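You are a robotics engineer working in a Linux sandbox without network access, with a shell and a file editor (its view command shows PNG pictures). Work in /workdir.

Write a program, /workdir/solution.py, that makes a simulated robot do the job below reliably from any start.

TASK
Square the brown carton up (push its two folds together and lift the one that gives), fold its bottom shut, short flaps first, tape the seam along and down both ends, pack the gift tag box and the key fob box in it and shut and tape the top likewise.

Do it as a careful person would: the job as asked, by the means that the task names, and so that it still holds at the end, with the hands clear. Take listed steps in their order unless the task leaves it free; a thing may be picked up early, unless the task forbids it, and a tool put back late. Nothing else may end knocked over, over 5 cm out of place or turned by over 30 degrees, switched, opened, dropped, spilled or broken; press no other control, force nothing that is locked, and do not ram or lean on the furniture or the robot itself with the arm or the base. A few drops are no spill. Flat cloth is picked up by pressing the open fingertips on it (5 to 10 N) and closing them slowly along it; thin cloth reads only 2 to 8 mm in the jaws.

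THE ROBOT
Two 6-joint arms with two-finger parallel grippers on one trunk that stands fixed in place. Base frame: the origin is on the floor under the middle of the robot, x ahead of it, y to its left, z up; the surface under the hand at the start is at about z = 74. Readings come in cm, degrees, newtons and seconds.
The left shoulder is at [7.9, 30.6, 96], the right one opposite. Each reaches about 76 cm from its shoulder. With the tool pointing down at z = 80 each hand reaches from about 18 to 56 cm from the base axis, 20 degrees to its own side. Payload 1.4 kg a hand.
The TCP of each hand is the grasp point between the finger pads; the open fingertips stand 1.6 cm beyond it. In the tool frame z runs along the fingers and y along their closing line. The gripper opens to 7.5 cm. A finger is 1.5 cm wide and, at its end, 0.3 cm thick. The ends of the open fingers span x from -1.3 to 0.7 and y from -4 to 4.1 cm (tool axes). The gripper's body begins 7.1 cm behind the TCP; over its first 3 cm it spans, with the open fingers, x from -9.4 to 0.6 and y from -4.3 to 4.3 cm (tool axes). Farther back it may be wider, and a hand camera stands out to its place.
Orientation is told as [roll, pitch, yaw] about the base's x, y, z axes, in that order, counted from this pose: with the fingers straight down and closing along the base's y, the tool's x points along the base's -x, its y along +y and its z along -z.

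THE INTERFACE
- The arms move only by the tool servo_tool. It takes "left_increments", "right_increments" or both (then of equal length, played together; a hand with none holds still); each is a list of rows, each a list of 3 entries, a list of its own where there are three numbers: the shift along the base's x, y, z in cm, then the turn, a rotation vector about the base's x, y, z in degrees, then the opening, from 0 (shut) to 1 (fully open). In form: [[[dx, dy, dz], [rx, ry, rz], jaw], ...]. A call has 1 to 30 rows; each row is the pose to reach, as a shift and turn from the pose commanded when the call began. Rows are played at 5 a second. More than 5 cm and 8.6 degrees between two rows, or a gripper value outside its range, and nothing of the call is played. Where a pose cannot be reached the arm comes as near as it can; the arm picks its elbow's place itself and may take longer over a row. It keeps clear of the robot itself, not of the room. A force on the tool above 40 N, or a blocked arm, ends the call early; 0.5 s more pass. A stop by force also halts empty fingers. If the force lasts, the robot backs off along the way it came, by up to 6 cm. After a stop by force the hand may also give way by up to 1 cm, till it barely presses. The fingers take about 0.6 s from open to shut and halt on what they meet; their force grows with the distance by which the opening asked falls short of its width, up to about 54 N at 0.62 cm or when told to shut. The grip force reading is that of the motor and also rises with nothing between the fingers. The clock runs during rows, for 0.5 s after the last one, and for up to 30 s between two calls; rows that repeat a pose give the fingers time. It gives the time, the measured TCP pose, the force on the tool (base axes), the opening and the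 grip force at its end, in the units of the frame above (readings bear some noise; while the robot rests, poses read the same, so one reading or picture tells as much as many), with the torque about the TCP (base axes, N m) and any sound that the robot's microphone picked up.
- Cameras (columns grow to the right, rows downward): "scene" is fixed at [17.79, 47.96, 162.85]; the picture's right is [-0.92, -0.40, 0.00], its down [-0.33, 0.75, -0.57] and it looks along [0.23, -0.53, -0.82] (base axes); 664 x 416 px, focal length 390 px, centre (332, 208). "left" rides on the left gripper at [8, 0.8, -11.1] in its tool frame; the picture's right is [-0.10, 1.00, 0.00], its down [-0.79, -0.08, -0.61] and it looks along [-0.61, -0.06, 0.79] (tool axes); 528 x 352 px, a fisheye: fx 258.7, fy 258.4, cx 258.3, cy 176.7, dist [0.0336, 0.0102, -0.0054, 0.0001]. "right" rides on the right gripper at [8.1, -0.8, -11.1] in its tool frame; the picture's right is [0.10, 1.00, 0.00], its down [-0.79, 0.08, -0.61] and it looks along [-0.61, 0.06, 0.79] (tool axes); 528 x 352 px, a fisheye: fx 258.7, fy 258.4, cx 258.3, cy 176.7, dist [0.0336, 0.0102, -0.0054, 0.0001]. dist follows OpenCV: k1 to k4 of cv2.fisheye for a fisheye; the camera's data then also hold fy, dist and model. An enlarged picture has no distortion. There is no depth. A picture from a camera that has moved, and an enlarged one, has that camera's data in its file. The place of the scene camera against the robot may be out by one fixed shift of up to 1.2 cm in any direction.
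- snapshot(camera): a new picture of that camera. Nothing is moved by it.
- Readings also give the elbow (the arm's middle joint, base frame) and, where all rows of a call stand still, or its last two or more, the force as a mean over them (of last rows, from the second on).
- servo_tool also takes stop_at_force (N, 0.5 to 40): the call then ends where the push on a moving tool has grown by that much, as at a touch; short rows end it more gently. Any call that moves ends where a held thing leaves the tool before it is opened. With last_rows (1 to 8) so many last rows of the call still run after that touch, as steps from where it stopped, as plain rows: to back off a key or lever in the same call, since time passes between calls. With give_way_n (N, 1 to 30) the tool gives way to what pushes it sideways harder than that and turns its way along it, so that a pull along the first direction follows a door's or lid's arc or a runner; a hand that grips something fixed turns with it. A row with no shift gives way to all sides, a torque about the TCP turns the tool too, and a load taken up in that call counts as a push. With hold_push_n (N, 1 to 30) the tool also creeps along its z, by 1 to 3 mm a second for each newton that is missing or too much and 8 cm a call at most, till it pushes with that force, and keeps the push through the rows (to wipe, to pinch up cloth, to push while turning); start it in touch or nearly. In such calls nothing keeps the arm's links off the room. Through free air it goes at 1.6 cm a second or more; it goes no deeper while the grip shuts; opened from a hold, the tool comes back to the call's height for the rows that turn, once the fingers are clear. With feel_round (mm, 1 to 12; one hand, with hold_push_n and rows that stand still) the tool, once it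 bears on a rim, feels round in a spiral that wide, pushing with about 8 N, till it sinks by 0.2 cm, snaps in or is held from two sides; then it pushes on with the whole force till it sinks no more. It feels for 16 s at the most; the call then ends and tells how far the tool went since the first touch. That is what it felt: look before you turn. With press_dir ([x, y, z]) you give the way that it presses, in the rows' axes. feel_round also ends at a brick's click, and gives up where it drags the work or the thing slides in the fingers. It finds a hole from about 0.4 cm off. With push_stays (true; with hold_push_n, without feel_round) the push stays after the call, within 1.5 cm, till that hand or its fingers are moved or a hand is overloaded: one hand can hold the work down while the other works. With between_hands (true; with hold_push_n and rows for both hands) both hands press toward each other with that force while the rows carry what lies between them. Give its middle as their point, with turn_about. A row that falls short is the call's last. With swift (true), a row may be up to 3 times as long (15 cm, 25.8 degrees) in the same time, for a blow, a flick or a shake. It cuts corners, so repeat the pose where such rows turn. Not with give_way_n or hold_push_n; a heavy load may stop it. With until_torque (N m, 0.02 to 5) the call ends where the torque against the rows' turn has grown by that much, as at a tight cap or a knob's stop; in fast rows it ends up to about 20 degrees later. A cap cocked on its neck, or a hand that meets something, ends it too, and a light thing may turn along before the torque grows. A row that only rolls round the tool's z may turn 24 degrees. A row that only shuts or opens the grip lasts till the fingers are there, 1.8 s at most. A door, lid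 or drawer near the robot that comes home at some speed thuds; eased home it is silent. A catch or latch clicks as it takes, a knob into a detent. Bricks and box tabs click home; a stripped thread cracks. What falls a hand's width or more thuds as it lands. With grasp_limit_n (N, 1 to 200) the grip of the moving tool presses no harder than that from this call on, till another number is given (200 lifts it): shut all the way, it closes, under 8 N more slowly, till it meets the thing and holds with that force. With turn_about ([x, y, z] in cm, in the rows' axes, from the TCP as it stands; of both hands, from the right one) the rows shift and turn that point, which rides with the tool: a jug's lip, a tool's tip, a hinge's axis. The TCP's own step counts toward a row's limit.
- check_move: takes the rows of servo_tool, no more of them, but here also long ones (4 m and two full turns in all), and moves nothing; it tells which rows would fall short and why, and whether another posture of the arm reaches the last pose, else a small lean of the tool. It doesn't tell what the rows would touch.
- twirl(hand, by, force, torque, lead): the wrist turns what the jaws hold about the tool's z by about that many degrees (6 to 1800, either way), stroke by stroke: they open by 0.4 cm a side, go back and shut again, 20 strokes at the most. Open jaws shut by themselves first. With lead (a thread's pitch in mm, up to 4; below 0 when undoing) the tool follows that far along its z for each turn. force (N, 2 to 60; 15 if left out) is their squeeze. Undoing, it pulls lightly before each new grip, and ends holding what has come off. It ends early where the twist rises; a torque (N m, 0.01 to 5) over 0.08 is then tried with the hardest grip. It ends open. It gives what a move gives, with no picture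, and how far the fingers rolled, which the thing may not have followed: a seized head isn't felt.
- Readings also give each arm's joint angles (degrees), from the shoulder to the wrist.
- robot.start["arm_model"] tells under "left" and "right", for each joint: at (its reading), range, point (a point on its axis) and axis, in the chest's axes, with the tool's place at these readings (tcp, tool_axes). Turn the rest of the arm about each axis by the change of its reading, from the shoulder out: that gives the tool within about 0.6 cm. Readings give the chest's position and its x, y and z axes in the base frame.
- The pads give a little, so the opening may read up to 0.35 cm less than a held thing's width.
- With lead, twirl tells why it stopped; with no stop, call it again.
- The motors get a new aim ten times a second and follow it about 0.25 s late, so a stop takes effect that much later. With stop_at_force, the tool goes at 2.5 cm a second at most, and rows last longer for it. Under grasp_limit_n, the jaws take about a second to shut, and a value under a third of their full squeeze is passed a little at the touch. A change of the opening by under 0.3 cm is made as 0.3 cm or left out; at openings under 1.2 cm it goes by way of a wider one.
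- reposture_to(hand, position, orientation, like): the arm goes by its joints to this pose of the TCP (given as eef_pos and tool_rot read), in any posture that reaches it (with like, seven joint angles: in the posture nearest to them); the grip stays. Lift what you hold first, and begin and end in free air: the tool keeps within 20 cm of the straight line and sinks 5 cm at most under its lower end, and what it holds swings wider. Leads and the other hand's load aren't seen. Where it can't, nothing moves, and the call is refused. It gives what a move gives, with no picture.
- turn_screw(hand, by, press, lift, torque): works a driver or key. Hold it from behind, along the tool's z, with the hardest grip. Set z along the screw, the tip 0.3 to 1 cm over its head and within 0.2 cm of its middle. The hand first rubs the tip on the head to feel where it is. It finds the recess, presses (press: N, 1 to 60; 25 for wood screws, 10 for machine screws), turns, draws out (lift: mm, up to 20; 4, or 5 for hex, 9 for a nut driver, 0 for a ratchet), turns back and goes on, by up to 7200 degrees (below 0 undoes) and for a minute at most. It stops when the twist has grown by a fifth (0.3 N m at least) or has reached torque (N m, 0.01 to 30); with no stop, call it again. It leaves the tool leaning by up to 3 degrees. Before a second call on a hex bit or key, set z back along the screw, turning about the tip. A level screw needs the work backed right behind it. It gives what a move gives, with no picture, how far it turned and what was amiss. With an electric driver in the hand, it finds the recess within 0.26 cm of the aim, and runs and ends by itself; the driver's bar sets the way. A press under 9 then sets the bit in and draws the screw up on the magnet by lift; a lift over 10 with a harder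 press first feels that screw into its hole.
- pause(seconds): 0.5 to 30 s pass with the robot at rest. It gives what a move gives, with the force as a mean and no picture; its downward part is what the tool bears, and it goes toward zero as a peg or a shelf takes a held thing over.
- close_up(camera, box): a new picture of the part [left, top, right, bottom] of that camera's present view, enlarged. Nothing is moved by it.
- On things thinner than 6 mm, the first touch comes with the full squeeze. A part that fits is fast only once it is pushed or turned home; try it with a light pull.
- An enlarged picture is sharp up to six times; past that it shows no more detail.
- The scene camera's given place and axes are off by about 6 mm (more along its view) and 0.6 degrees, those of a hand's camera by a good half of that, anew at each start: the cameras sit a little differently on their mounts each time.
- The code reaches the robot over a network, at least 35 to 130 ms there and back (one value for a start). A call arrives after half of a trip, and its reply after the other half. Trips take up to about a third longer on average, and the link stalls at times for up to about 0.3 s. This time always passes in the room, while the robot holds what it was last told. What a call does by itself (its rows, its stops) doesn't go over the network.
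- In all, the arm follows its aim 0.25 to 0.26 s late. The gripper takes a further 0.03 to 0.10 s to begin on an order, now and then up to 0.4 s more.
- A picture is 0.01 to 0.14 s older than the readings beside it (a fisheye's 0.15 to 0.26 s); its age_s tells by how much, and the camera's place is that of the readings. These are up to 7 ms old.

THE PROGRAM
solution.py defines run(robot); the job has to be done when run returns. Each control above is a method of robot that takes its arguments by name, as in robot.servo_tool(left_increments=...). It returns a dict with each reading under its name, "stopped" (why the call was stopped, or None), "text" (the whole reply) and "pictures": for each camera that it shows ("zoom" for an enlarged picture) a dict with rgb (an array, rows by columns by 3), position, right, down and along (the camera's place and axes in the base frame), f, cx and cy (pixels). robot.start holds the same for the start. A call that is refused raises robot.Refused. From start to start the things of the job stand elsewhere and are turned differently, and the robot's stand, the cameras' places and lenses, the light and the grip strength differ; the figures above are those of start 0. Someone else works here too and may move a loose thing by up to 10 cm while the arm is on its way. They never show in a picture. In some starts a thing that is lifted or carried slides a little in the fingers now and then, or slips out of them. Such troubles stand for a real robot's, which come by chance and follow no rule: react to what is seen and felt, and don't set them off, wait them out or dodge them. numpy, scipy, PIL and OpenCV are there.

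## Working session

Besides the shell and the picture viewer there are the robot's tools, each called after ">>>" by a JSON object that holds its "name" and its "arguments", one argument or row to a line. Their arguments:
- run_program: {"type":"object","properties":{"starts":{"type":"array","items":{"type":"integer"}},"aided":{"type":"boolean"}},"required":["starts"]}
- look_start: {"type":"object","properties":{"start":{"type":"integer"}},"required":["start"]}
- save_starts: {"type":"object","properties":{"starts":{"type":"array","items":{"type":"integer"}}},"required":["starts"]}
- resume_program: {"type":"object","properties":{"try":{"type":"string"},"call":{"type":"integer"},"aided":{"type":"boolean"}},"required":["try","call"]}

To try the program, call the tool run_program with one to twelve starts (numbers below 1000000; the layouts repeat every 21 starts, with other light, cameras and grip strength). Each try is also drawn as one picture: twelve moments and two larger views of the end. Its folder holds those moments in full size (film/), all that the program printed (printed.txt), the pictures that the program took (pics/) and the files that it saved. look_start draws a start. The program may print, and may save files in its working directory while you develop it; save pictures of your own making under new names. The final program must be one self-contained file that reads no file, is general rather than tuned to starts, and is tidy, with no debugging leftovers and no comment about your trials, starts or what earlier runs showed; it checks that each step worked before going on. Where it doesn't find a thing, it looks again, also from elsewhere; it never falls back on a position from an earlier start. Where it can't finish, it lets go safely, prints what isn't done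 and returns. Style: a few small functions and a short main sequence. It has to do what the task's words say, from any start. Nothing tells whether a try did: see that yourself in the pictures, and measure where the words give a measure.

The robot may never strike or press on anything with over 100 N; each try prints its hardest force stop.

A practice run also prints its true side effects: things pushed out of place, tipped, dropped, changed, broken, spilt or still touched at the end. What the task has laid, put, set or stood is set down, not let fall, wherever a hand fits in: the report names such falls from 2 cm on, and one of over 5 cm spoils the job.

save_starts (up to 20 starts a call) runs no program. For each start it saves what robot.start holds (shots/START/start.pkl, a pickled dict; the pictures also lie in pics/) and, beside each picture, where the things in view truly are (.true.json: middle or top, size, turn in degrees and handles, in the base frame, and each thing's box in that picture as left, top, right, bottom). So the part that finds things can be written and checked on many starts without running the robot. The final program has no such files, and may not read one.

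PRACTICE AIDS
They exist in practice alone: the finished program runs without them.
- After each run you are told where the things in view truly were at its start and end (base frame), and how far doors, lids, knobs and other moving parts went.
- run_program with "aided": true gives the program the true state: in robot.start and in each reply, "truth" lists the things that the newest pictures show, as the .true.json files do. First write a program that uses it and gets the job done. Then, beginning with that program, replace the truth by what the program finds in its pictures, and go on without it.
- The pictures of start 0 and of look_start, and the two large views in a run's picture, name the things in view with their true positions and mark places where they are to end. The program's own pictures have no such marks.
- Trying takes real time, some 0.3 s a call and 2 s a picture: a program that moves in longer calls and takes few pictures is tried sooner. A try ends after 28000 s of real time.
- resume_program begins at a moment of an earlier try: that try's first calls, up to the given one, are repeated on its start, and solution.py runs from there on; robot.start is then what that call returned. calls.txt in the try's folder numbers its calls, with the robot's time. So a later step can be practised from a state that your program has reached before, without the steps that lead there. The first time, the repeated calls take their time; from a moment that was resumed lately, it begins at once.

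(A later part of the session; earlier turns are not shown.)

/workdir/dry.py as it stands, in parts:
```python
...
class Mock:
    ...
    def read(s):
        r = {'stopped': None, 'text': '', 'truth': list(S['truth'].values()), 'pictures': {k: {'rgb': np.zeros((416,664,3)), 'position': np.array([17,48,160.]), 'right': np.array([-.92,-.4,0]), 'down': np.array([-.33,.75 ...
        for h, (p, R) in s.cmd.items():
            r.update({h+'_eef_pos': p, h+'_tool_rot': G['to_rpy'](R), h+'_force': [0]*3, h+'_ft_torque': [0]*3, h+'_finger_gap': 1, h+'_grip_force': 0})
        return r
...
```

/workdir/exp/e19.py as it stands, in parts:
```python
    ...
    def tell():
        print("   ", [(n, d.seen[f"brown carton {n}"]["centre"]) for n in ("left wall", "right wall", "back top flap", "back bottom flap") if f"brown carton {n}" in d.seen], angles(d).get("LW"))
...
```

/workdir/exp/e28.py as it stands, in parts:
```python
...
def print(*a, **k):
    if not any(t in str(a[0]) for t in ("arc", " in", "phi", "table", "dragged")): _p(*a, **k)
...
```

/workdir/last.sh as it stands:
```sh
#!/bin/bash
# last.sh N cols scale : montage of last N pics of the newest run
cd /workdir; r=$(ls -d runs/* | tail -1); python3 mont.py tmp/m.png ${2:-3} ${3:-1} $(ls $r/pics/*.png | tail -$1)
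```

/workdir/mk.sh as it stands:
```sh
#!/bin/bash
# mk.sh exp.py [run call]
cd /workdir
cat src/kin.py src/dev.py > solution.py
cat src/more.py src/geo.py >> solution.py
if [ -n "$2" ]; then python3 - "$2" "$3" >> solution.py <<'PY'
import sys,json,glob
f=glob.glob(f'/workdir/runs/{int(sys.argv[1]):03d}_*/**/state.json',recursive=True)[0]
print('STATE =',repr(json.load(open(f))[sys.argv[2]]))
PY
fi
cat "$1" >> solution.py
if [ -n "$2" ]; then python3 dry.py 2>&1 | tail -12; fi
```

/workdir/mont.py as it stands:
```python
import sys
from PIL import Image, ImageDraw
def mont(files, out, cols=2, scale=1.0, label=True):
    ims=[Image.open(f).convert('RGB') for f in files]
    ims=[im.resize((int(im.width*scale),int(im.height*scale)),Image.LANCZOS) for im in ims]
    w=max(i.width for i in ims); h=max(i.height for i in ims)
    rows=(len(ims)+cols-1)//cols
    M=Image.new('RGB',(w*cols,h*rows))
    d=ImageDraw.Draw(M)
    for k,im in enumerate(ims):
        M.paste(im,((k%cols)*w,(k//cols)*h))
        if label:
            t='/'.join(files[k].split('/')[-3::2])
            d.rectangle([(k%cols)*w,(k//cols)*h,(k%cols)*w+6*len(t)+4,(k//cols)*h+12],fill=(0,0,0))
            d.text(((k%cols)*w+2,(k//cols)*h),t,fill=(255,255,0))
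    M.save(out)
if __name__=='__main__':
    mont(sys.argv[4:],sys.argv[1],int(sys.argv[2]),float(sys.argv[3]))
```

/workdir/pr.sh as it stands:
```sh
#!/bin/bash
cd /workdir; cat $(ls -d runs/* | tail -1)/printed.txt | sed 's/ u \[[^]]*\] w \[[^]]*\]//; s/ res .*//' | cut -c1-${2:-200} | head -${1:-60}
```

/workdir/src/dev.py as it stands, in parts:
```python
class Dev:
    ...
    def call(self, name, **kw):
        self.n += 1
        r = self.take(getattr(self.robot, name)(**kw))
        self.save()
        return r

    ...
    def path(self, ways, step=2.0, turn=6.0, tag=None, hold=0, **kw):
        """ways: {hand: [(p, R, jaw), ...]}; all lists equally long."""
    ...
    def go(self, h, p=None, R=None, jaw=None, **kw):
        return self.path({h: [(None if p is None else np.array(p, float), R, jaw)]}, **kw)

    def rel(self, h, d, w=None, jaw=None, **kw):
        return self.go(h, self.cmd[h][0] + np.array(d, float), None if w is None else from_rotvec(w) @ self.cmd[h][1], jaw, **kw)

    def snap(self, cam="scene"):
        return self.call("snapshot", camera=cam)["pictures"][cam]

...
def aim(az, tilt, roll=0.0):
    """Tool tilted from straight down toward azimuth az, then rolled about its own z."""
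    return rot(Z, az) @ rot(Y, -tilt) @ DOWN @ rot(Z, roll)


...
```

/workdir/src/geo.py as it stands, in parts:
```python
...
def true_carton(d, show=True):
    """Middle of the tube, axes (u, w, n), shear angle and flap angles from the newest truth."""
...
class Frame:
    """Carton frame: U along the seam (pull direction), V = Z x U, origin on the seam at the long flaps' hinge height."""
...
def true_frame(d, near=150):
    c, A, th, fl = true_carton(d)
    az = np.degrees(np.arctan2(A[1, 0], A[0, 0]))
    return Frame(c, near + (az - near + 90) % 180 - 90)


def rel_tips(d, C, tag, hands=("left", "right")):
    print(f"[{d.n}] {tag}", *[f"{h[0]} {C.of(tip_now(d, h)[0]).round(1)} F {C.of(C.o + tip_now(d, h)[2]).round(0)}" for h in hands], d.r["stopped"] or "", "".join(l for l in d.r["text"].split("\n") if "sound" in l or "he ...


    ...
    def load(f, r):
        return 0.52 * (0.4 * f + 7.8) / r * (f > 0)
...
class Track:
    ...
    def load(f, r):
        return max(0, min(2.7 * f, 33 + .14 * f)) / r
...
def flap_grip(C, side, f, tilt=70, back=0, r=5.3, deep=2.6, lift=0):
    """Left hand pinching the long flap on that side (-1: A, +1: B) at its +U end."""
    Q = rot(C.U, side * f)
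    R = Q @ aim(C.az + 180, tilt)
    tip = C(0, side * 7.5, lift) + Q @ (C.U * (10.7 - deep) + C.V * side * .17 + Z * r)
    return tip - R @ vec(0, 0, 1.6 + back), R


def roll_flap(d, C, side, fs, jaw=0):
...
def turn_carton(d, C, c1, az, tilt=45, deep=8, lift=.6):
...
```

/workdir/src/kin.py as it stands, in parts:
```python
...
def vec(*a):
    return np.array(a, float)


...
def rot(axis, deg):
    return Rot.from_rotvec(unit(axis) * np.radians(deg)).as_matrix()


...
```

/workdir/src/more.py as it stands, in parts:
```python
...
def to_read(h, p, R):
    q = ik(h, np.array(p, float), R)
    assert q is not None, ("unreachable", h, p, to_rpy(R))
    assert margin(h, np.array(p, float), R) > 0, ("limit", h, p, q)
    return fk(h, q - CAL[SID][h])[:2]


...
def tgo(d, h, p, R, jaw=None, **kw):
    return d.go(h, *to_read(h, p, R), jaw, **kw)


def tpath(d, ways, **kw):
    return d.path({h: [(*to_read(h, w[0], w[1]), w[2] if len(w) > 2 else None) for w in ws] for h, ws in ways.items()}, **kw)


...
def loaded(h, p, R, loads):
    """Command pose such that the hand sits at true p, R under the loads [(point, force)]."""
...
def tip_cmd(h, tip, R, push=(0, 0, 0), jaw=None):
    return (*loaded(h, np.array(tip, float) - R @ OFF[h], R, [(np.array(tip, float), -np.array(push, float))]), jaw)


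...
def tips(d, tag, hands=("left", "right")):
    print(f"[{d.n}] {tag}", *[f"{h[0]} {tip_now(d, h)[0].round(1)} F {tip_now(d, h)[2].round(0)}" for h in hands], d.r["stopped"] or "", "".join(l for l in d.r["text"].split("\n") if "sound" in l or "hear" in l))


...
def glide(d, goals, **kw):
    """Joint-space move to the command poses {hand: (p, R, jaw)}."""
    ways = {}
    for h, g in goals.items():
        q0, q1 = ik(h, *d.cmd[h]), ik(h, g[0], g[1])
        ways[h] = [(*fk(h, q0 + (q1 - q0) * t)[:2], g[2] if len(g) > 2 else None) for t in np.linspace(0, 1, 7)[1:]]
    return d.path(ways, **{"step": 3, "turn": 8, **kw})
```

```bash
cd /workdir && cat >> src/geo.py <<'E'


def pack(d, C, name, size, off, t, dv, ways, stage=vec(42, 26, 0), F=28, W=2.5):
    b = np.array(d.truth[name]["centre"]); az = (d.truth[name]["yaw"] + 180) % 180 - 90
    wide = min(1, (size[0] + 2) / 7.5)
    R = aim(az, 40); p = b + Z * 1 - rot(Z, az) @ X * 1.5
    glide(d, {"left": (vec(50, 27, 102), aim(-20, 40), 1)})
    glide(d, {"left": (*to_read("left", p + Z * 8 - X * 3, R), 1)})
    tgo(d, "left", p, R, step=1.2); d.go("left", jaw=0, hold=4, grasp_limit_n=F)
    R = aim(0, 40); p2 = stage + Z * p[2] - X * 1.5
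    tpath(d, {"left": [(p + Z * 2, aim(az, 40)), (p2 + Z * 2, R)]}, step=1.5); tips(d, "held", ["left"])
    tgo(d, "left", p2, R, step=.7); d.go("left", jaw=wide, hold=3)
    p = stage + Z * (74.1 + size[2]) - X * off
    tgo(d, "left", p, aim(0, t), step=1); d.go("left", jaw=0, hold=4); d.tell(name)
    def pose(u, zb, psi, t2, w=W):
        Q = rot(C.V, psi) @ rot(C.U, -t2)
        b = C(u, dv, 0); b[2] = 74 + zb
        return (*loaded("left", b + Q @ (Z * (size[2] + .1) + C.V * off), Q @ aim(C.az - 90, t), [(b, -Z * w)]), None)
    d.path({"left": [(*to_read("left", p + Z * 3, aim(0, t)), None), pose(20, 12, 0, 6), pose(19, 22, 0, 14), pose(*ways[0])]}, step=1.5); d.tell(name); true_carton(d)
    for w in ways[1:]:
        d.path({"left": [pose(*w)]}, step=.8); tips(d, f"in {w}", ["left"]); d.tell(name); true_carton(d)
    d.path({"left": [pose(*ways[-1], w=0)]}, step=.8); d.tell(name)
    d.go("left", jaw=(size[0] + .8) / 7.5, hold=3, grasp_limit_n=200); d.tell(name)
    d.path({"left": [pose(*w, w=0) for w in ways[-2::-1]]}, step=1.2); d.tell(name); true_carton(d)


def carry(d, C, side, f, c1, az, lift=.3, **k):
    c0 = C.o - Z*5.05; c1 = vec(*c1, c0[2])
    Cs = [Frame(c0 + (c1 - c0) * t, C.az + (az - C.az) * t) for t in np.linspace(0, 1, 5)[1:]]
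    tpath(d, {"left": [flap_grip(F, side, f, lift=lift, **k) for F in Cs] + [flap_grip(Cs[-1], side, f, **k)]}, step=1.2, turn=5)
    print("want", c1, Cs[-1].U); true_carton(d)
    return Cs[-1]
E
cat > exp/e53.py <<'E'
SID = 13
def run(robot):
    d = Dev(robot)
    d.path({"right": [(d.cmd["right"][0] - Y * 12 + Z * 6, None, 0)]})
    C = true_frame(d, 180)
    glide(d, {"left": (vec(42, 24, 101), aim(-20, 40), .5)})
    turn_carton(d, C, (42, 6), 90)
    d.rel("left", Y * 12 + Z * 4)
    C = true_frame(d, 90)
    pack(d, C, "gift tag box", (5.2, 12.5, 7.5), 3.2, 4, 0, ((-1.5,22,15,10),(-3.5,13,10,3),(-5.5,7,12,0),(-7.0,1.3,12,0)))
    C = true_frame(d, 90)
    pack(d, C, "key fob box", (5, 11, 6), 2.8, 0, .6, ((1.5,22,15,10),(0.8,13,10,4),(0.2,7,8,2),(-.2,.9,7,0)))
    d.snap("left"); d.rel("left", Y * 20); d.snap()
E
./mk.sh exp/e53.py 80 212
```

```text
    pack(d, C, "gift tag box", (5.2, 12.5, 7.5), 3.2, 4, 0, ((-1.5,22,15,10),(-3.5,13,10,3),(-5.5,7,12,0),(-7.0,1.3,12,0)))
    ~~~~^^^^^^^^^^^^^^^^^^^^^^^^^^^^^^^^^^^^^^^^^^^^^^^^^^^^^^^^^^^^^^^^^^^^^^^^^^^^^^^^^^^^^^^^^^^^^^^^^^^^^^^^^^^^^^^^^^^
  File "/workdir/solution.py", line 912, in pack
    d.path({"left": [(*to_read("left", p + Z * 3, aim(0, t)), None), pose(20, 12, 0, 6), pose(19, 22, 0, 14), pose(*ways[0])]}, step=1.5); d.tell(name); true_carton(d)
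                                                                     ~~~~^^^^^^^^^^^^^^
  File "/workdir/solution.py", line 911, in pose
    return (*loaded("left", b + Q @ (Z * (size[2] + .1) + C.V * off), Q @ aim(C.az - 90, t), [(b, -Z * w)]), None)
             ~~~~~~^^^^^^^^^^^^^^^^^^^^^^^^^^^^^^^^^^^^^^^^^^^^^^^^^^^^^^^^^^^^^^^^^^^^^^^^^^^^^^^^^^^^^^^^
  File "/workdir/solution.py", line 340, in loaded
    assert np.all(qc > LIMITS[:, 0]) and np.all(qc < LIMITS[:, 1]), ("limit", qc)
           ^^^^^^^^^^^^^^^^^^^^^^^^^^^^^^^^^^^^^^^^^^^^^^^^^^^^^^^
AssertionError: ('limit', array([ -59.33,   23.56,   83.26,   78.35,   -8.23, -146.99]))
```

```bash
cd /workdir && cat >> src/geo.py <<'E'


def now_frame(d, c, az):
    C = true_frame(d, az)
    return Frame(vec(*c, C.o[2] - 5.05), az) if type(d.robot).__name__ == "Mock" else C
E
sed -i 's/true_frame(d, 90)/now_frame(d, (42, 6), 90)/' exp/e53.py && ./mk.sh exp/e53.py 80 212
```

```text
  call 213 right margin -24.083062568088053 [ 46.03 -28.31  93.6 ] [ -19.52   22.18  108.9    51.49  -71.92 -142.08]
  call 221 left margin -1.2481417088945364 [ 49.78  21.21 101.02] [-0.71 38.87 48.94 89.25 43.48 88.84]
dry ok, calls to 256
```

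```bash
cd /workdir && python3 - <<'E'
s=open('exp/e53.py').read()
s=s.replace('d.path({"right": [(d.cmd["right"][0] - Y * 12 + Z * 6, None, 0)]})','glide(d, {"right": (vec(40, -30, 99), aim(45, 50), 0)})').replace('d.rel("left", Y * 12 + Z * 4)','d.rel("left", Y * 9)')
open('exp/e53.py','w').write(s)
E
./mk.sh exp/e53.py 80 212
```

```text
dry ok, calls to 256
```

>>> {"name": "resume_program", "arguments": {
  "try": "runs/080_start13",
  "call": 212,
  "aided": true
}}

```text
start 13: the program ran to its end; ended at 534 s after 44 calls; force stops 0; side effects: none; picture: runs/083_start13/film.png
truly, at the start (base frame, cm): brown carton middle [45.3, -11.9, 74.2], turned -90.0 degrees; gift tag box middle [62.5, 8.4, 77.7], turned -69.0 degrees; brown carton inside top [40.9, -11.9, 81.8], turned -90.0 degrees; key fob box middle [48.1, 21.5, 77.0], turned -135.0 degrees; brown carton back bottom flap middle [36.4, -26.9, 75.1], turned to 0.0 degrees (shut 90.0, open 0.0); brown carton back wall middle [45.3, -26.9, 75.1], turned to 178.0 degrees (shut 90.0, open 0.0); brown carton back top flap middle [54.2, -27.0, 75.1], turned to 0.0 degrees (shut 90.0, open 0.0); blue tape gun middle [59.5, -46.9, 76.9], turned -22.0 degrees
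truly, at the end (base frame, cm): brown carton middle [35.4, 7.5, 79.2], turned 91.0 degrees; gift tag box middle [44.1, 0.4, 78.5], turned -85.0 degrees; key fob box middle [42.2, 8.1, 77.4], turned -91.0 degrees; brown carton right top flap middle [42.8, 19.1, 87.7], turned to 1.5 degrees (shut 90.0, open 0.0); brown carton right wall middle [42.8, 19.2, 79.2], turned to 87.4 degrees (shut 90.0, open 0.0); brown carton front top flap middle [35.4, 7.5, 88.1], turned to -0.4 degrees (shut 90.0, open 0.0); brown carton back top flap middle [50.8, 8.6, 88.1], turned to -0.9 degrees (shut 90.0, open 0.0); brown carton left top flap middle [43.4, -3.2, 87.7], turned to -1.5 degrees (shut 90.0, open 0.0); brown carton right bottom flap middle [43.1, 15.5, 75.2], turned to 99.4 degrees (shut 90.0, open 0.0); brown carton back wall middle [50.8, 8.6, 79.2], turned to 92.6 degrees (shut 90.0, open 0.0); brown carton left wall middle [43.4, -3.1, 79.2], turned to 87.4 degrees (shut 90.0, open 0.0); blue tape gun middle [47.3, -53.3, 76.9], turned -100.0 degrees; brown carton front bottom flap middle [39.2, 7.6, 74.2], turned to 90.3 degrees (shut 90.0, open 0.0); brown carton back bottom flap middle [46.9, 8.5, 74.2], turned to 90.1 degrees (shut 90.0, open 0.0); brown carton left bottom flap middle [43.1, 0.7, 74.6], turned to 89.9 degrees (shut 90.0, open 0.0)
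truly, parts that move: brown carton back bottom flap turns from 90 (shut) to 0 (open) degrees: 0 at the start, 0 to 90.4 on the way, 90.1 at the end; brown carton back wall turns from 90 (shut) to 0 (open) degrees: 178 at the start, 92.6 to 178 on the way, 92.6 at the end; brown carton back top flap turns from 90 (shut) to 0 (open) degrees: 0 at the start, -0.9 to 1 on the way, -0.9 at the end; brown carton front top flap turns from 90 (shut) to 0 (open) degrees: -0.3 at the start, -0.4 to -0.3 on the way, -0.4 at the end; brown carton front bottom flap turns from 90 (shut) to 0 (open) degrees: 90.3 at the start, 90.3 to 90.3 on the way, 90.3 at the end; brown carton right top flap turns from 90 (shut) to 0 (open) degrees: -0 at the start, -0 to 1.5 on the way, 1.5 at the end; brown carton left top flap turns from 90 (shut) to 0 (open) degrees: 1 at the start, -3.8 to 1 on the way, -1.5 at the end; brown carton right wall turns from 90 (shut) to 0 (open) degrees: 87.4 at the start, 87.4 to 87.4 on the way, 87.4 at the end
carton [42.9  8.3 79.2] u [-0.03  1.   -0.  ] w [-0.  0.  1.] th 87.4 {'FBF': 90.3, 'RBF': 100.1, 'BBF': 90.2, 'LBF': 90.0} res 0.07 12
      gift tag box {'centre': [43.4, 0.7, 80.7], 'yaw': -90.0, 'tilt': 22, 'foot_top_z': [74.7, 86.6]}
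      gift tag box {'centre': [44.1, 0.5, 78.5], 'yaw': -84.0, 'tilt': 0, 'foot_top_z': [74.7, 82.2]}
      gift tag box {'centre': [44.1, 0.5, 78.5], 'yaw': -84.0, 'tilt': 0, 'foot_top_z': [74.7, 82.2]}
   [237] carton [43.   8.1 79.2] u [-0.03  1.   -0.  ] w [-0.  0.  1.] th 87.4 {'FBF': 90.3, 'RBF': 99.6, 'BBF': 90.2, 'LBF': 90.0} res 0.07 12
   [237] carton [43.   8.1 79.2] u [-0.03  1.   -0.  ] w [-0.  0.  1.] th 87.4 {'FBF': 90.3, 'RBF': 99.6, 'BBF': 90.2, 'LBF': 90.0} res 0.07 12
[242] held l [40.9 26.3 78.3] F [-0. -0. -2.]  
      key fob box {'centre': [42.0, 25.9, 77.0], 'yaw': -90.0, 'tilt': 0, 'foot_top_z': [74.0, 80.0]}
      key fob box {'centre': [41.6, 10.0, 99.0], 'yaw': -89.0, 'tilt': 18, 'foot_top_z': [94.6, 103.5]}
   [247] carton [43.1  8.1 79.2] u [-0.03  1.    0.  ] w [ 0. -0.  1.] th 87.4 {'FBF': 90.3, 'RBF': 99.4, 'BBF': 90.2, 'LBF': 90.0} res 0.07 12
[248] in (0.8, 13, 10, 4) l [39.7  9.5 91.6] F [-0.  0. -1.]  
      key fob box {'centre': [42.0, 9.2, 90.1], 'yaw': -88.0, 'tilt': 11, 'foot_top_z': [86.3, 93.9]}
   [248] carton [43.1  8.1 79.2] u [-0.03  1.    0.  ] w [ 0. -0.  1.] th 87.4 {'FBF': 90.3, 'RBF': 99.4, 'BBF': 90.2, 'LBF': 90.0} res 0.07 12
[249] in (0.2, 7, 8, 2) l [39.9  8.7 85.8] F [ 0. -0. -1.]  
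      key fob box {'centre': [42.3, 8.5, 84.2], 'yaw': -88.0, 'tilt': 9, 'foot_top_z': [80.7, 87.8]}
   [249] carton [43.1  8.1 79.2] u [-0.03  1.    0.  ] w [ 0. -0.  1.] th 87.4 {'FBF': 90.3, 'RBF': 99.4, 'BBF': 90.2, 'LBF': 90.0} res 0.07 12
[250] in (-0.2, 0.9, 7, 0) l [40.   8.4 79.7] F [ 0.  0. -1.]  
      key fob box {'centre': [42.4, 8.2, 78.1], 'yaw': -88.0, 'tilt': 7, 'foot_top_z': [74.8, 81.4]}
   [250] carton [43.1  8.1 79.2] u [-0.03  1.    0.  ] w [ 0. -0.  1.] th 87.4 {'FBF': 90.3, 'RBF': 99.4, 'BBF': 90.2, 'LBF': 90.0} res 0.07 12
      key fob box {'centre': [42.3, 8.3, 77.6], 'yaw': -88.0, 'tilt': 7, 'foot_top_z': [74.4, 80.9]}
      key fob box {'centre': [42.2, 8.1, 77.4], 'yaw': -90.0, 'tilt': 0, 'foot_top_z': [74.4, 80.4]}
      key fob box {'centre': [42.2, 8.1, 77.4], 'yaw': -91.0, 'tilt': 0, 'foot_top_z': [74.4, 80.4]}
   [253] carton [43.1  8.1 79.2] u [-0.03  1.    0.  ] w [ 0. -0.  1.] th 87.4 {'FBF': 90.3, 'RBF': 99.4, 'BBF': 90.1, 'LBF': 89.9} res 0.08 12
```

```bash
cd /workdir && ./pr.sh 44 150 | head -24; ./last.sh 2 2 1
```

```text
   [213] carton [46.  -0.1 79.2] th 87.4 {'FBF': 90.3, 'RBF': 100.8, 'BBF': 90.4, 'LBF': 100.8}
   [221] carton [42.2  6.1 79.2] th 87.4 {'FBF': 90.3, 'RBF': 100.7, 'BBF': 90.3, 'LBF': 100.7}
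[226] held l [40.9 26.  78.8] F [ 1.  0. -4.]  
      gift tag box {'centre': [42.2, 25.9, 77.7], 'yaw': -91.0, 'tilt': 0, 'foot_top_z': [74.0, 81.5]}
      gift tag box {'centre': [41.3, 5.3, 99.4], 'yaw': -91.0, 'tilt': 18, 'foot_top_z': [94.1, 104.8]}
   [231] carton [35.1  7.2 79.2] th 87.4 {'FBF': 90.3, 'RBF': 100.7, 'BBF': 90.2, 'LBF': 100.7}
[232] in (-3.5, 13, 10, 3) l [40.1  4.1 93.9] F [1. 2. 1.]  
      gift tag box {'centre': [43.9, 4.0, 92.6], 'yaw': -90.0, 'tilt': 26, 'foot_top_z': [86.3, 99.0]}
   [232] carton [40.1 11.8 81. ] th 87.4 {'FBF': 90.3, 'RBF': 100.7, 'BBF': 90.2, 'LBF': 100.7, 'LTF': -3.8}
[233] in (-5.5, 7, 12, 0) l [39.5  2.1 87.4] F [-0.  1. -1.]  
      gift tag box {'centre': [43.2, 1.9, 85.8], 'yaw': -90.0, 'tilt': 22, 'foot_top_z': [79.8, 91.8]}
   [233] carton [42.6  9.1 79.2] th 87.4 {'FBF': 90.3, 'RBF': 100.7, 'BBF': 90.2, 'LBF': 100.7}
[234] in (-7.0, 1.3, 12, 0) l [39.6  0.8 82.3] F [-1.  2.  2.]  
      gift tag box {'centre': [43.4, 0.7, 80.7], 'yaw': -90.0, 'tilt': 22, 'foot_top_z': [74.7, 86.6]}
   [234] carton [42.9  8.3 79.2] th 87.4 {'FBF': 90.3, 'RBF': 100.1, 'BBF': 90.2, 'LBF': 90.0}
      gift tag box {'centre': [43.4, 0.7, 80.7], 'yaw': -90.0, 'tilt': 22, 'foot_top_z': [74.7, 86.6]}
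      gift tag box {'centre': [44.1, 0.5, 78.5], 'yaw': -84.0, 'tilt': 0, 'foot_top_z': [74.7, 82.2]}
      gift tag box {'centre': [44.1, 0.5, 78.5], 'yaw': -84.0, 'tilt': 0, 'foot_top_z': [74.7, 82.2]}
   [237] carton [43.   8.1 79.2] th 87.4 {'FBF': 90.3, 'RBF': 99.6, 'BBF': 90.2, 'LBF': 90.0}
   [237] carton [43.   8.1 79.2] th 87.4 {'FBF': 90.3, 'RBF': 99.6, 'BBF': 90.2, 'LBF': 90.0}
[242] held l [40.9 26.3 78.3] F [-0. -0. -2.]  
      key fob box {'centre': [42.0, 25.9, 77.0], 'yaw': -90.0, 'tilt': 0, 'foot_top_z': [74.0, 80.0]}
      key fob box {'centre': [41.6, 10.0, 99.0], 'yaw': -89.0, 'tilt': 18, 'foot_top_z': [94.6, 103.5]}
   [247] carton [43.1  8.1 79.2] th 87.4 {'FBF': 90.3, 'RBF': 99.4, 'BBF': 90.2, 'LBF': 90.0}
```

View /workdir/tmp/m.png

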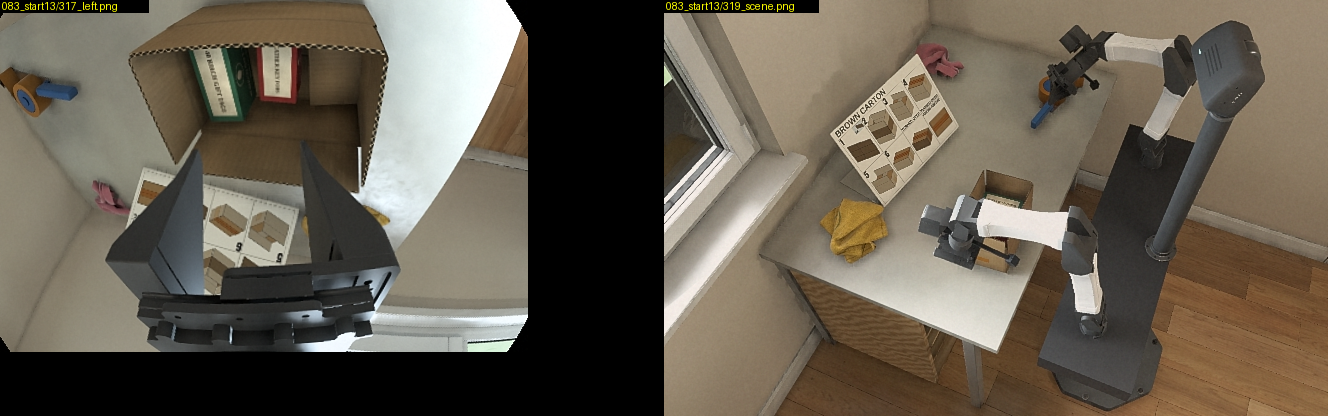

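```bash
cd /workdir && cat > tmp/when.py <<'E'
import json,sys,glob,numpy as np
for run,a,b in ((82,219,232),(83,221,233)):
    S=json.load(open(glob.glob(f'runs/{run:03d}_*/**/state.json',recursive=True)[0]))
    for n in range(a,b):
        s=S[str(n)]; t=s['truth']
        print(run,n,np.round(s['p']['left'],1),t['brown carton']['centre'],t['brown carton']['yaw'],t['gift tag box']['centre'])
E
python3 tmp/when.py; ls runs/083_start13/ runs/083_start13/film
```

```text
82 219 [51.9  5.1 97.4] [36.9, 3.0, 79.2] 88.0 [64.8, 18.5, 77.7]
82 220 [50.1 27.  99. ] [36.9, 3.0, 79.2] 88.0 [64.8, 18.5, 77.7]
82 221 [60.5 17.6 88.1] [36.9, 3.0, 79.2] 88.0 [64.8, 18.5, 77.7]
82 222 [63.6 17.4 80.3] [36.9, 3.0, 79.2] 88.0 [64.8, 18.5, 77.7]
82 223 [63.7 17.5 80.2] [36.9, 3.0, 79.2] 88.0 [64.9, 18.2, 77.8]
82 224 [42.2 24.7 80.4] [36.9, 3.0, 79.2] 88.0 [43.2, 24.8, 78.0]
82 225 [43.1 24.6 80. ] [36.9, 3.0, 79.2] 88.0 [44.2, 24.8, 77.8]
82 226 [43.1 24.6 79.8] [36.9, 3.0, 79.2] 88.0 [44.2, 24.8, 77.7]
82 227 [41.4 24.6 82.2] [36.9, 3.0, 79.2] 88.0 [44.2, 24.8, 77.7]
82 228 [41.5 24.6 82.2] [36.9, 3.0, 79.2] 88.0 [44.2, 24.8, 77.8]
82 229 [ 40.3   3.8 100.7] [39.4, -6.9, 79.2] 100.0 [43.4, 3.0, 96.5]
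82 230 [41.1  1.9 94.2] [36.0, -6.9, 79.2] 98.0 [42.6, 1.0, 89.1]
82 231 [41.5 -0.7 89.6] [35.7, -7.0, 79.2] 96.0 [42.9, -1.1, 84.3]
83 221 [49.7 18.4 97. ] [34.6, 5.8, 79.2] 90.0 [64.8, 18.5, 77.7]
83 222 [ 49.9  26.9 101.8] [34.6, 5.8, 79.2] 90.0 [64.8, 18.5, 77.7]
83 223 [60.5 17.8 88.1] [34.6, 5.8, 79.2] 90.0 [64.8, 18.5, 77.7]
83 224 [63.6 17.5 80.4] [34.6, 5.8, 79.2] 90.0 [64.8, 18.5, 77.7]
83 225 [63.8 17.5 80.4] [34.6, 5.8, 79.2] 90.0 [64.8, 18.1, 77.8]
83 226 [40.3 25.7 80.8] [28.8, 3.1, 79.2] 121.0 [41.2, 25.9, 78.4]
83 227 [41.2 25.7 80.1] [28.8, 3.1, 79.2] 121.0 [42.2, 25.9, 77.7]
83 228 [41.2 25.6 80. ] [28.7, 3.0, 79.2] 121.0 [42.2, 25.9, 77.7]
83 229 [39.4 25.7 82.2] [28.7, 3.0, 79.2] 121.0 [42.2, 25.9, 77.7]
83 230 [39.4 25.7 82.3] [28.7, 3.0, 79.2] 121.0 [42.2, 25.9, 77.7]
83 231 [ 37.8   5.8 103.7] [28.7, 3.0, 79.2] 121.0 [41.3, 5.3, 99.4]
83 232 [39.7  3.7 96.1] [32.7, 10.8, 82.8] 95.0 [43.9, 4.0, 92.6]
runs/083_start13/:
calls.txt
film
film.png
pics
printed.txt
solution.py
state.json

runs/083_start13/film:
00_424s.png
01_424s.png
02_424s.png
03_449s.png
04_475s.png
05_475s.png
06_503s.png
07_503s.png
08_531s.png
09_534s.png
10_534s.png
11_534s.png
```

```bash
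cd /workdir && cat td.py pic.py mont.py; ls shots | head -30; ls shots/0; python3 - <<'E'
import json,glob
t=json.load(open(glob.glob('/workdir/shots/0/**/*scene*.true.json',recursive=True)[0]))
print(json.dumps(t)[:1500])
E
cat fit3.py
```

```text
import sys; sys.path.insert(0,'/workdir/src')
from kin import *
import pickle
from PIL import Image
def topdown(cam,z=74,res=3,xr=(0,110),yr=(-85,60)):
    xs=np.arange(xr[1],xr[0],-1/res); ys=np.arange(yr[1],yr[0],-1/res)
    P=np.stack([*np.meshgrid(xs,ys,indexing='ij'),np.full((len(xs),len(ys)),z)],-1)
    px=project(cam,P).astype(np.float32)
    im=cv2.remap(cam['rgb'],px[...,0]-.5,px[...,1]-.5,cv2.INTER_LINEAR)
    f=lambda x,y:(int((yr[1]-y)*res),int((xr[1]-x)*res))
    return im,f
if __name__=='__main__':
    ims=[]
    for s in range(20):
        d=pickle.load(open(f'/workdir/shots/{s}/start.pkl','rb'))
        im,f=topdown(d['pictures']['scene'],res=2.6)
        im=im.copy()
        for y in (30,-30):
            cv2.circle(im,f(6,y),3,(255,0,0),-1); cv2.circle(im,f(6,y),int(48*2.6),(255,0,0),1)
        for x in (20,40,60,80): cv2.line(im,f(x,60),f(x,-85),(0,255,255),1)
        cv2.line(im,f(0,0),f(110,0),(0,255,255),1)
        cv2.putText(im,str(s),(2,18),0,0.6,(255,255,0),2)
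        ims.append(im)
    M=np.vstack([np.hstack(ims[i*4:i*4+4]) for i in range(5)])
    Image.fromarray(M).save('/workdir/tmp/m.png')
import sys,json; sys.path.insert(0,'/workdir/src')
from kin import *
from PIL import Image
def load(f):
    c=json.load(open(f.replace('.png','.json')))
    c={k:(np.array(v) if isinstance(v,list) else v) for k,v in c.items()}
    c['rgb']=np.array(Image.open(f).convert('RGB')); return c
import sys
from PIL import Image, ImageDraw
def mont(files, out, cols=2, scale=1.0, label=True):
    ims=[Image.open(f).convert('RGB') for f in files]
    ims=[im.resize((int(im.width*scale),int(im.height*scale)),Image.LANCZOS) for im in ims]
    w=max(i.width for i in ims); h=max(i.height for i in ims)
    rows=(len(ims)+cols-1)//cols
    M=Image.new('RGB',(w*cols,h*rows))
    d=ImageDraw.Draw(M)
    for k,im in enumerate(ims):
        M.paste(im,((k%cols)*w,(k//cols)*h))
        if label:
            t='/'.join(files[k].split('/')[-3::2])
            d.rectangle([(k%cols)*w,(k//cols)*h,(k%cols)*w+6*len(t)+4,(k//cols)*h+12],fill=(0,0,0))
            d.text(((k%cols)*w+2,(k//cols)*h),t,fill=(255,255,0))
    M.save(out)
if __name__=='__main__':
    mont(sys.argv[4:],sys.argv[1],int(sys.argv[2]),float(sys.argv[3]))
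0
1
10
11
12
13
14
15
16
17
18
19
2
3
4
5
6
7
8
9
pics
start.pkl
{"time_s": 0.0, "things": [{"name": "brown carton", "centre": [45.4, -25.7, 74.2], "size": [22.0, 10.1, 0.4], "yaw": -101.0, "tilt": 0, "foot_top_z": [74.0, 74.3]}, {"name": "gift tag box", "centre": [63.6, -5.3, 77.7], "size": [5.2, 12.5, 7.5], "yaw": -51.0, "tilt": 0, "foot_top_z": [74.0, 81.5], "box": [230, 165, 282, 204]}, {"name": "brown carton inside", "top": [41.1, -24.9, 81.8], "size": [20.8, 13.8], "yaw": -101.0}, {"name": "key fob box", "centre": [57.7, 8.7, 77.0], "size": [5.0, 11.0, 6.0], "yaw": 59.0, "tilt": 0, "foot_top_z": [74.0, 80.0], "box": [228, 207, 269, 258]}, {"name": "brown carton front bottom flap", "centre": [36.7, -24.0, 74.2], "handles": [[34.5, -19.9, 74.2]], "moves": "turns", "axis": [0.2, 0.98, 0.0], "pivot": [40.5, -24.8, 74.2], "now": 0.0, "shut_open": [90.0, 0.0], "box": [339, 160, 399, 207]}, {"name": "brown carton back bottom flap", "centre": [33.8, -38.7, 75.1], "handles": [[30.2, -41.6, 75.1]], "moves": "turns", "axis": [-0.2, -0.98, 0.0], "pivot": [37.5, -39.5, 75.1], "now": 0.0, "shut_open": [90.0, 0.0], "box": [367, 120, 423, 171]}, {"name": "brown carton left bottom flap", "centre": [37.8, -20.6, 74.8], "handles": [[34.4, -22.4, 74.9]], "moves": "turns", "axis": [-0.2, -0.98, 0.03], "pivot": [41.5, -21.4, 74.8], "now": 0.0, "shut_open": [90.0, 0.0], "box": [338, 161, 387, 205]}, {"name": "brown carton back wall", "centre": [42.5, -40.4, 75.1], "moves": "turns", "axis": [-0.98, 0.2, 0.0], "pivot": [40.3, -51.2, 74.9], "now": 178.0, "shu
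from fitcam import *
import glob,re
src=open('fit2.py').read(); exec(src[src.index('def flat_edges'):src.index('def fit(')])
def fastrot(k,a):
    c,s=np.cos(np.radians(a)),np.sin(np.radians(a))
    return np.array([[[1,0,0],[0,c,-s],[0,s,c]],[[c,0,s],[0,1,0],[-s,0,c]],[[c,-s,0],[s,c,0],[0,0,1]]][k])
def fk2(hand,q):
    R=fastrot(2,q[0]); p=base_of(hand)+R@vec(2,0,0); P=[p]
    R=R@fastrot(1,q[1]); p=p+R@vec(0,0,26.4); P.append(p)
    R=R@fastrot(1,q[2]-90); p=p+R@vec(24.5,0,6); P.append(p)
    R=R@fastrot(1,q[3]); p=p+R@vec(7.4,0,0); P.append(p)
    R=R@fastrot(2,-q[4])@fastrot(0,q[5])@np.array([[0,0,1],[0,1,0],[-1,0,0.]])
    return p+R@vec(4.4,0,16.63),R,np.array(P)
def grav(h,q):
    p,R,P=fk2(h,q); a=fastrot(2,q[0])@Y
    ms=[(1.47,(P[0]+P[1])/2),(1.0,(P[1]+P[2])/2),(0.47,P[2]),(0.4,P[3]),(0.8,P[3]+R[:,2]*7)]
    return np.array([sum(np.cross(c-P[j],-Z*m*9.8)@a for m,c in ms[j:])/100 for j in range(3)])
def truecam(h,v,x):
    q=v['q']+x[:6]; q[1:4]+=v['g']*x[12:15]
    p,R,_=fk2(h,q); c=dict(v['cam']); Rc=R@from_rotvec(x[9:12])@v['M']
    c['position']=p+R@(v['o']+x[6:9]); c['right'],c['down'],c['along']=Rc.T; c['f']=c['f']*(1+x[15]); c['fy']=c['fy']*(1+x[15])
    return c,p,R
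def search(v,c,pts,nr,w):
    a=project(c,pts); n=project(c,pts+nr*0.1)-a; n/=np.linalg.norm(n,axis=1)[:,None]
    s=np.arange(-w,w+.01,0.2); q=a[:,None]+n[:,None]*s[None,:,None]
    g=lambda im,o:map_coordinates(im,[(q+n[:,None]*o)[...,1]-.5,(q+n[:,None]*o)[...,0]-.5],order=1,cval=np.nan)
    sc=np.nan_to_num((g(v['ch'],-1)-g(v['ch'],1))*(g(v['lum'],7)>60)*(g(v['chn'],-2.5)-g(v['chn'],8)>0.25))
    k=sc.argmax(1); ok=sc.max(1)>10; tg=q[np.arange(len(a)),k]
    return ok,tg,n
out={}
for run,c in (('008_start6',[51.2,-11.2,74.2]),('008_start13',[45.3,-11.9,74.2])):
    pts,nr=flat_edges(c,-90)
    for h in ('right','left'):
        V=[]
        d0=pickle.load(open(f'shots/{run.split("start")[1]}/start.pkl','rb')); c0=d0['pictures'][h]; T0=from_rpy(d0[h+'_tool_rot'])
        M=T0.T@np.column_stack([c0['right'],c0['down'],c0['along']]); o=T0.T@(c0['position']-d0[h+'_eef_pos'])
        for f in sorted(glob.glob(f'runs/{run}/pics/*_{h}.png'))[1:]:
            cam=load(f); Rc=np.column_stack([cam['right'],cam['down'],cam['along']])
            R=Rot.from_matrix(Rc@np.linalg.inv(M)).as_matrix(); p=cam['position']-R@o
            lum=cv2.GaussianBlur(cam['rgb'].astype(np.float32),(0,0),0.6); q=ik(h,p,R)
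            V.append(dict(cam=cam,q=q,g=grav(h,q),M=M,o=o,p=p,R=R,ch=lum[...,0]-lum[...,2],lum=lum[...,0],chn=chroma(cam['rgb'])))
        for name,sig in (('offs',[2]*6+[.3]*3+[.4]*3+[1e-4]*3+[1e-5]),('sag',[2]*6+[.3]*3+[.4]*3+[.3]*3+[.01])):
            x=np.zeros(16)
            for w in (25,15,8,5,3,3):
                S=[search(v,truecam(h,v,x)[0],pts,nr,w) for v in V]
                res=lambda x:np.concatenate([((project(truecam(h,v,x)[0],pts)-tg)*n).sum(1)[ok]*.5 for v,(ok,tg,n) in zip(V,S)]+[x/sig])
                r=least_squares(res,x,loss='soft_l1',f_scale=max(.5,w/8),x_scale=sig,max_nfev=8); x=r.x
            print(run,h,name,'dq',x[:6],'mount',x[6:12],'sag',x[12:15],'f',round(x[15],4),'px',np.percentile(abs(r.fun[:-16])*2,[50,90]))
        print('   tcp errs',' '.join(str((truecam(h,v,x)[1]-v['p']).round(1)) for v in V[::2]))
        out[run,h]=x
pickle.dump(out,open('tmp/cal2.pkl','wb'))
```

```bash
cd /workdir && python3 td.py
```

```text
(no output)
```

View /workdir/tmp/m.png

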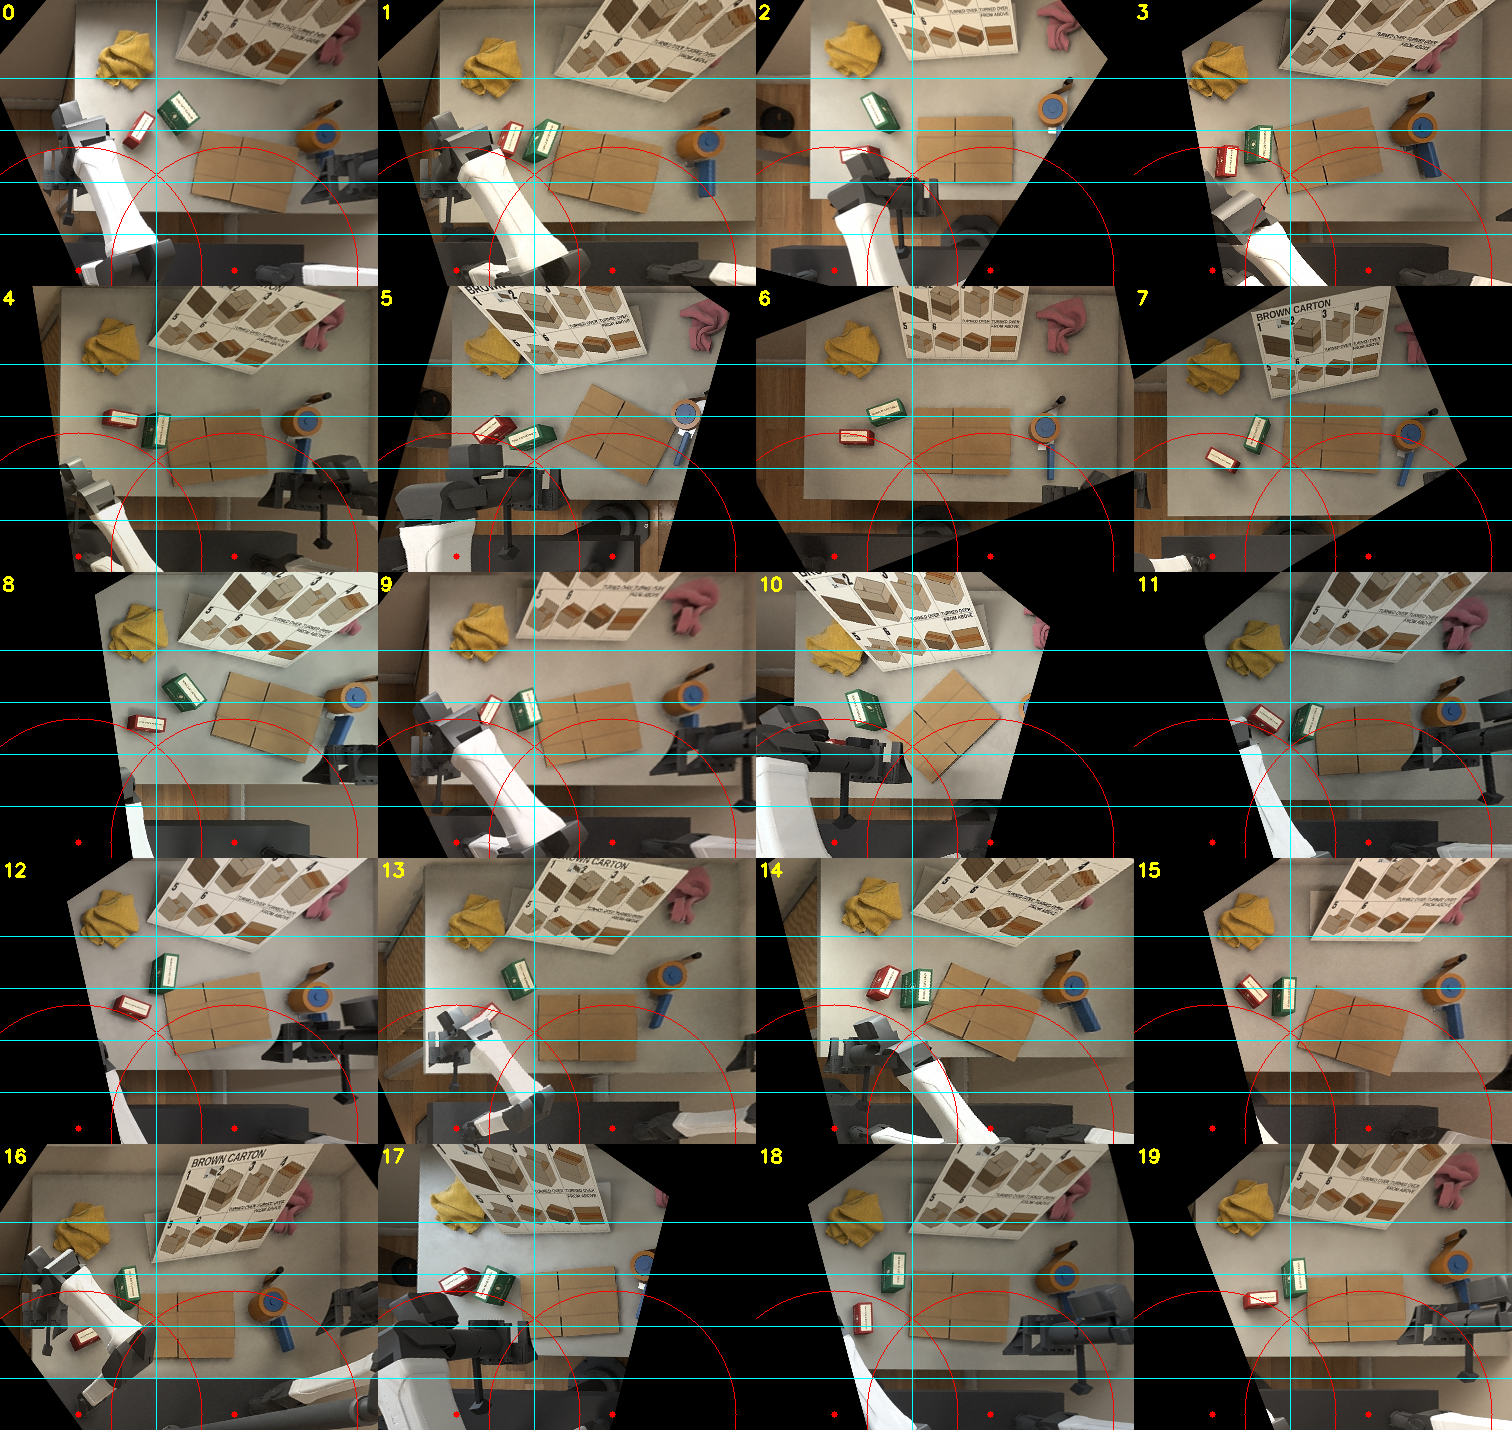

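```bash
cd /workdir && cat >> src/geo.py <<'E'


def short_at(C, h, f, r, tilt, load=1, v=0):
    s = 1 if h == "left" else -1
    a = np.radians(f)
    F = load * (0.35 * (0.4 * f + 7.8) / r + (f > 85)) * (f > 0)
    return tip_cmd(h, C(s*(11 - r*np.sin(a) + .35*np.cos(a)), v, -.35 + r*np.cos(a) + .35*np.sin(a)), aim(C.az - 90 - 90*s, tilt), -F*(C.U*s*np.cos(a) + Z*np.sin(a)), 0)
E
cat > exp/e54.py <<'E'
SID = 13
def run(robot):
    d = Dev(robot)
    C = now_frame(d, (43, 8), 90)
    def go(L, R, **k):
        d.path({"left": [short_at(C, "left", *w, v=2.5) for w in L], "right": [short_at(C, "right", *w, v=2.5) for w in R]}, step=1); rel_tips(d, C, "short"); true_carton(d)
    glide(d, {h: short_at(C, h, -40, 9, 55, v=2.5) for h in ("left", "right")})
    W = [(-20, 6.5, 55), (0, 6, 55), (20, 6, 55), (40, 6, 50), (60, 5.5, 45), (90, 5.5, 32)]
    go(W, W)
    go([(110, 5.5, 26), (135, 5.5, 20), (150, 6, 15), (168, 6.3, 11)], [(95, 5, 32)] * 4)
    d.call("pause", seconds=10); true_carton(d)
    d.path({"left": [short_at(C, "left", *w, v=2.5) for w in ((150, 6, 15, .8), (135, 5.5, 20, .6), (110, 5.5, 26, .3), (85, 5.5, 32, 0), (40, 7, 35, 0), (-10, 11, 45, 0))]}, step=1); true_carton(d)
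    C = now_frame(d, (43, 8), 90)
    glide(d, {"left": (*to_read("left", *flap_grip(C, -1, 0, back=6)), .45)})
    tgo(d, "left", *flap_grip(C, -1, 0), step=1)
    d.go("left", jaw=0, hold=4)
    for fs in ([0], [15, 30], [45, 60], [72]): roll_flap(d, C, -1, fs)
    d.snap()
    d.path({"right": [short_at(C, "right", *w, v=2.5) for w in ((85, 5, 32, 0), (50, 6, 35, 0), (-20, 11, 45, 0))]}, step=1); true_carton(d)
    d.rel("right", -Y * 12 + Z * 3)
    roll_flap(d, C, -1, [60, 42])
    C = carry(d, C, -1, 42, (44, 2), 122)
    d.go("left", jaw=.45, hold=4); tgo(d, "left", *flap_grip(C, -1, 42, back=5))
    C = now_frame(d, (44, 2), 122)
    tpath(d, {"left": [flap_grip(C, 1, 0, tilt=58, back=6), flap_grip(C, 1, 0, tilt=58)]}, step=1.5)
    d.go("left", jaw=0, hold=4)
    for fs in ([0], [15, 30], [45, 60], [70, 80], [70, 55, 42]):
        tpath(d, {"left": [flap_grip(C, 1, f, tilt=58) for f in fs]}, step=1); true_carton(d)
    C = carry(d, C, 1, 42, (47, -1), 162, tilt=58)
    d.go("left", jaw=.45, hold=4); tgo(d, "left", *flap_grip(C, 1, 42, r=11, tilt=50))
    d.snap(); true_carton(d); d.tell("box")
E
./mk.sh exp/e54.py 83 256
```

```text
Traceback (most recent call last):
  File "/workdir/dry.py", line 30, in <module>
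    m = Mock(); G['run'](m)
                ~~~~~~~~^^^
  File "/workdir/solution.py", line 952, in run
    glide(d, {"left": (*to_read("left", *flap_grip(C, -1, 0, back=6)), .45)})
                        ~~~~~~~^^^^^^^^^^^^^^^^^^^^^^^^^^^^^^^^^^^^^^
  File "/workdir/solution.py", line 271, in to_read
    assert margin(h, np.array(p, float), R) > 0, ("limit", h, p, q)
           ^^^^^^^^^^^^^^^^^^^^^^^^^^^^^^^^^^^^
AssertionError: ('limit', 'left', array([50.67, 23.24, 92.18]), array([  9.36,  53.56,  56.86,  93.66,  68.  , 115.73]))
```

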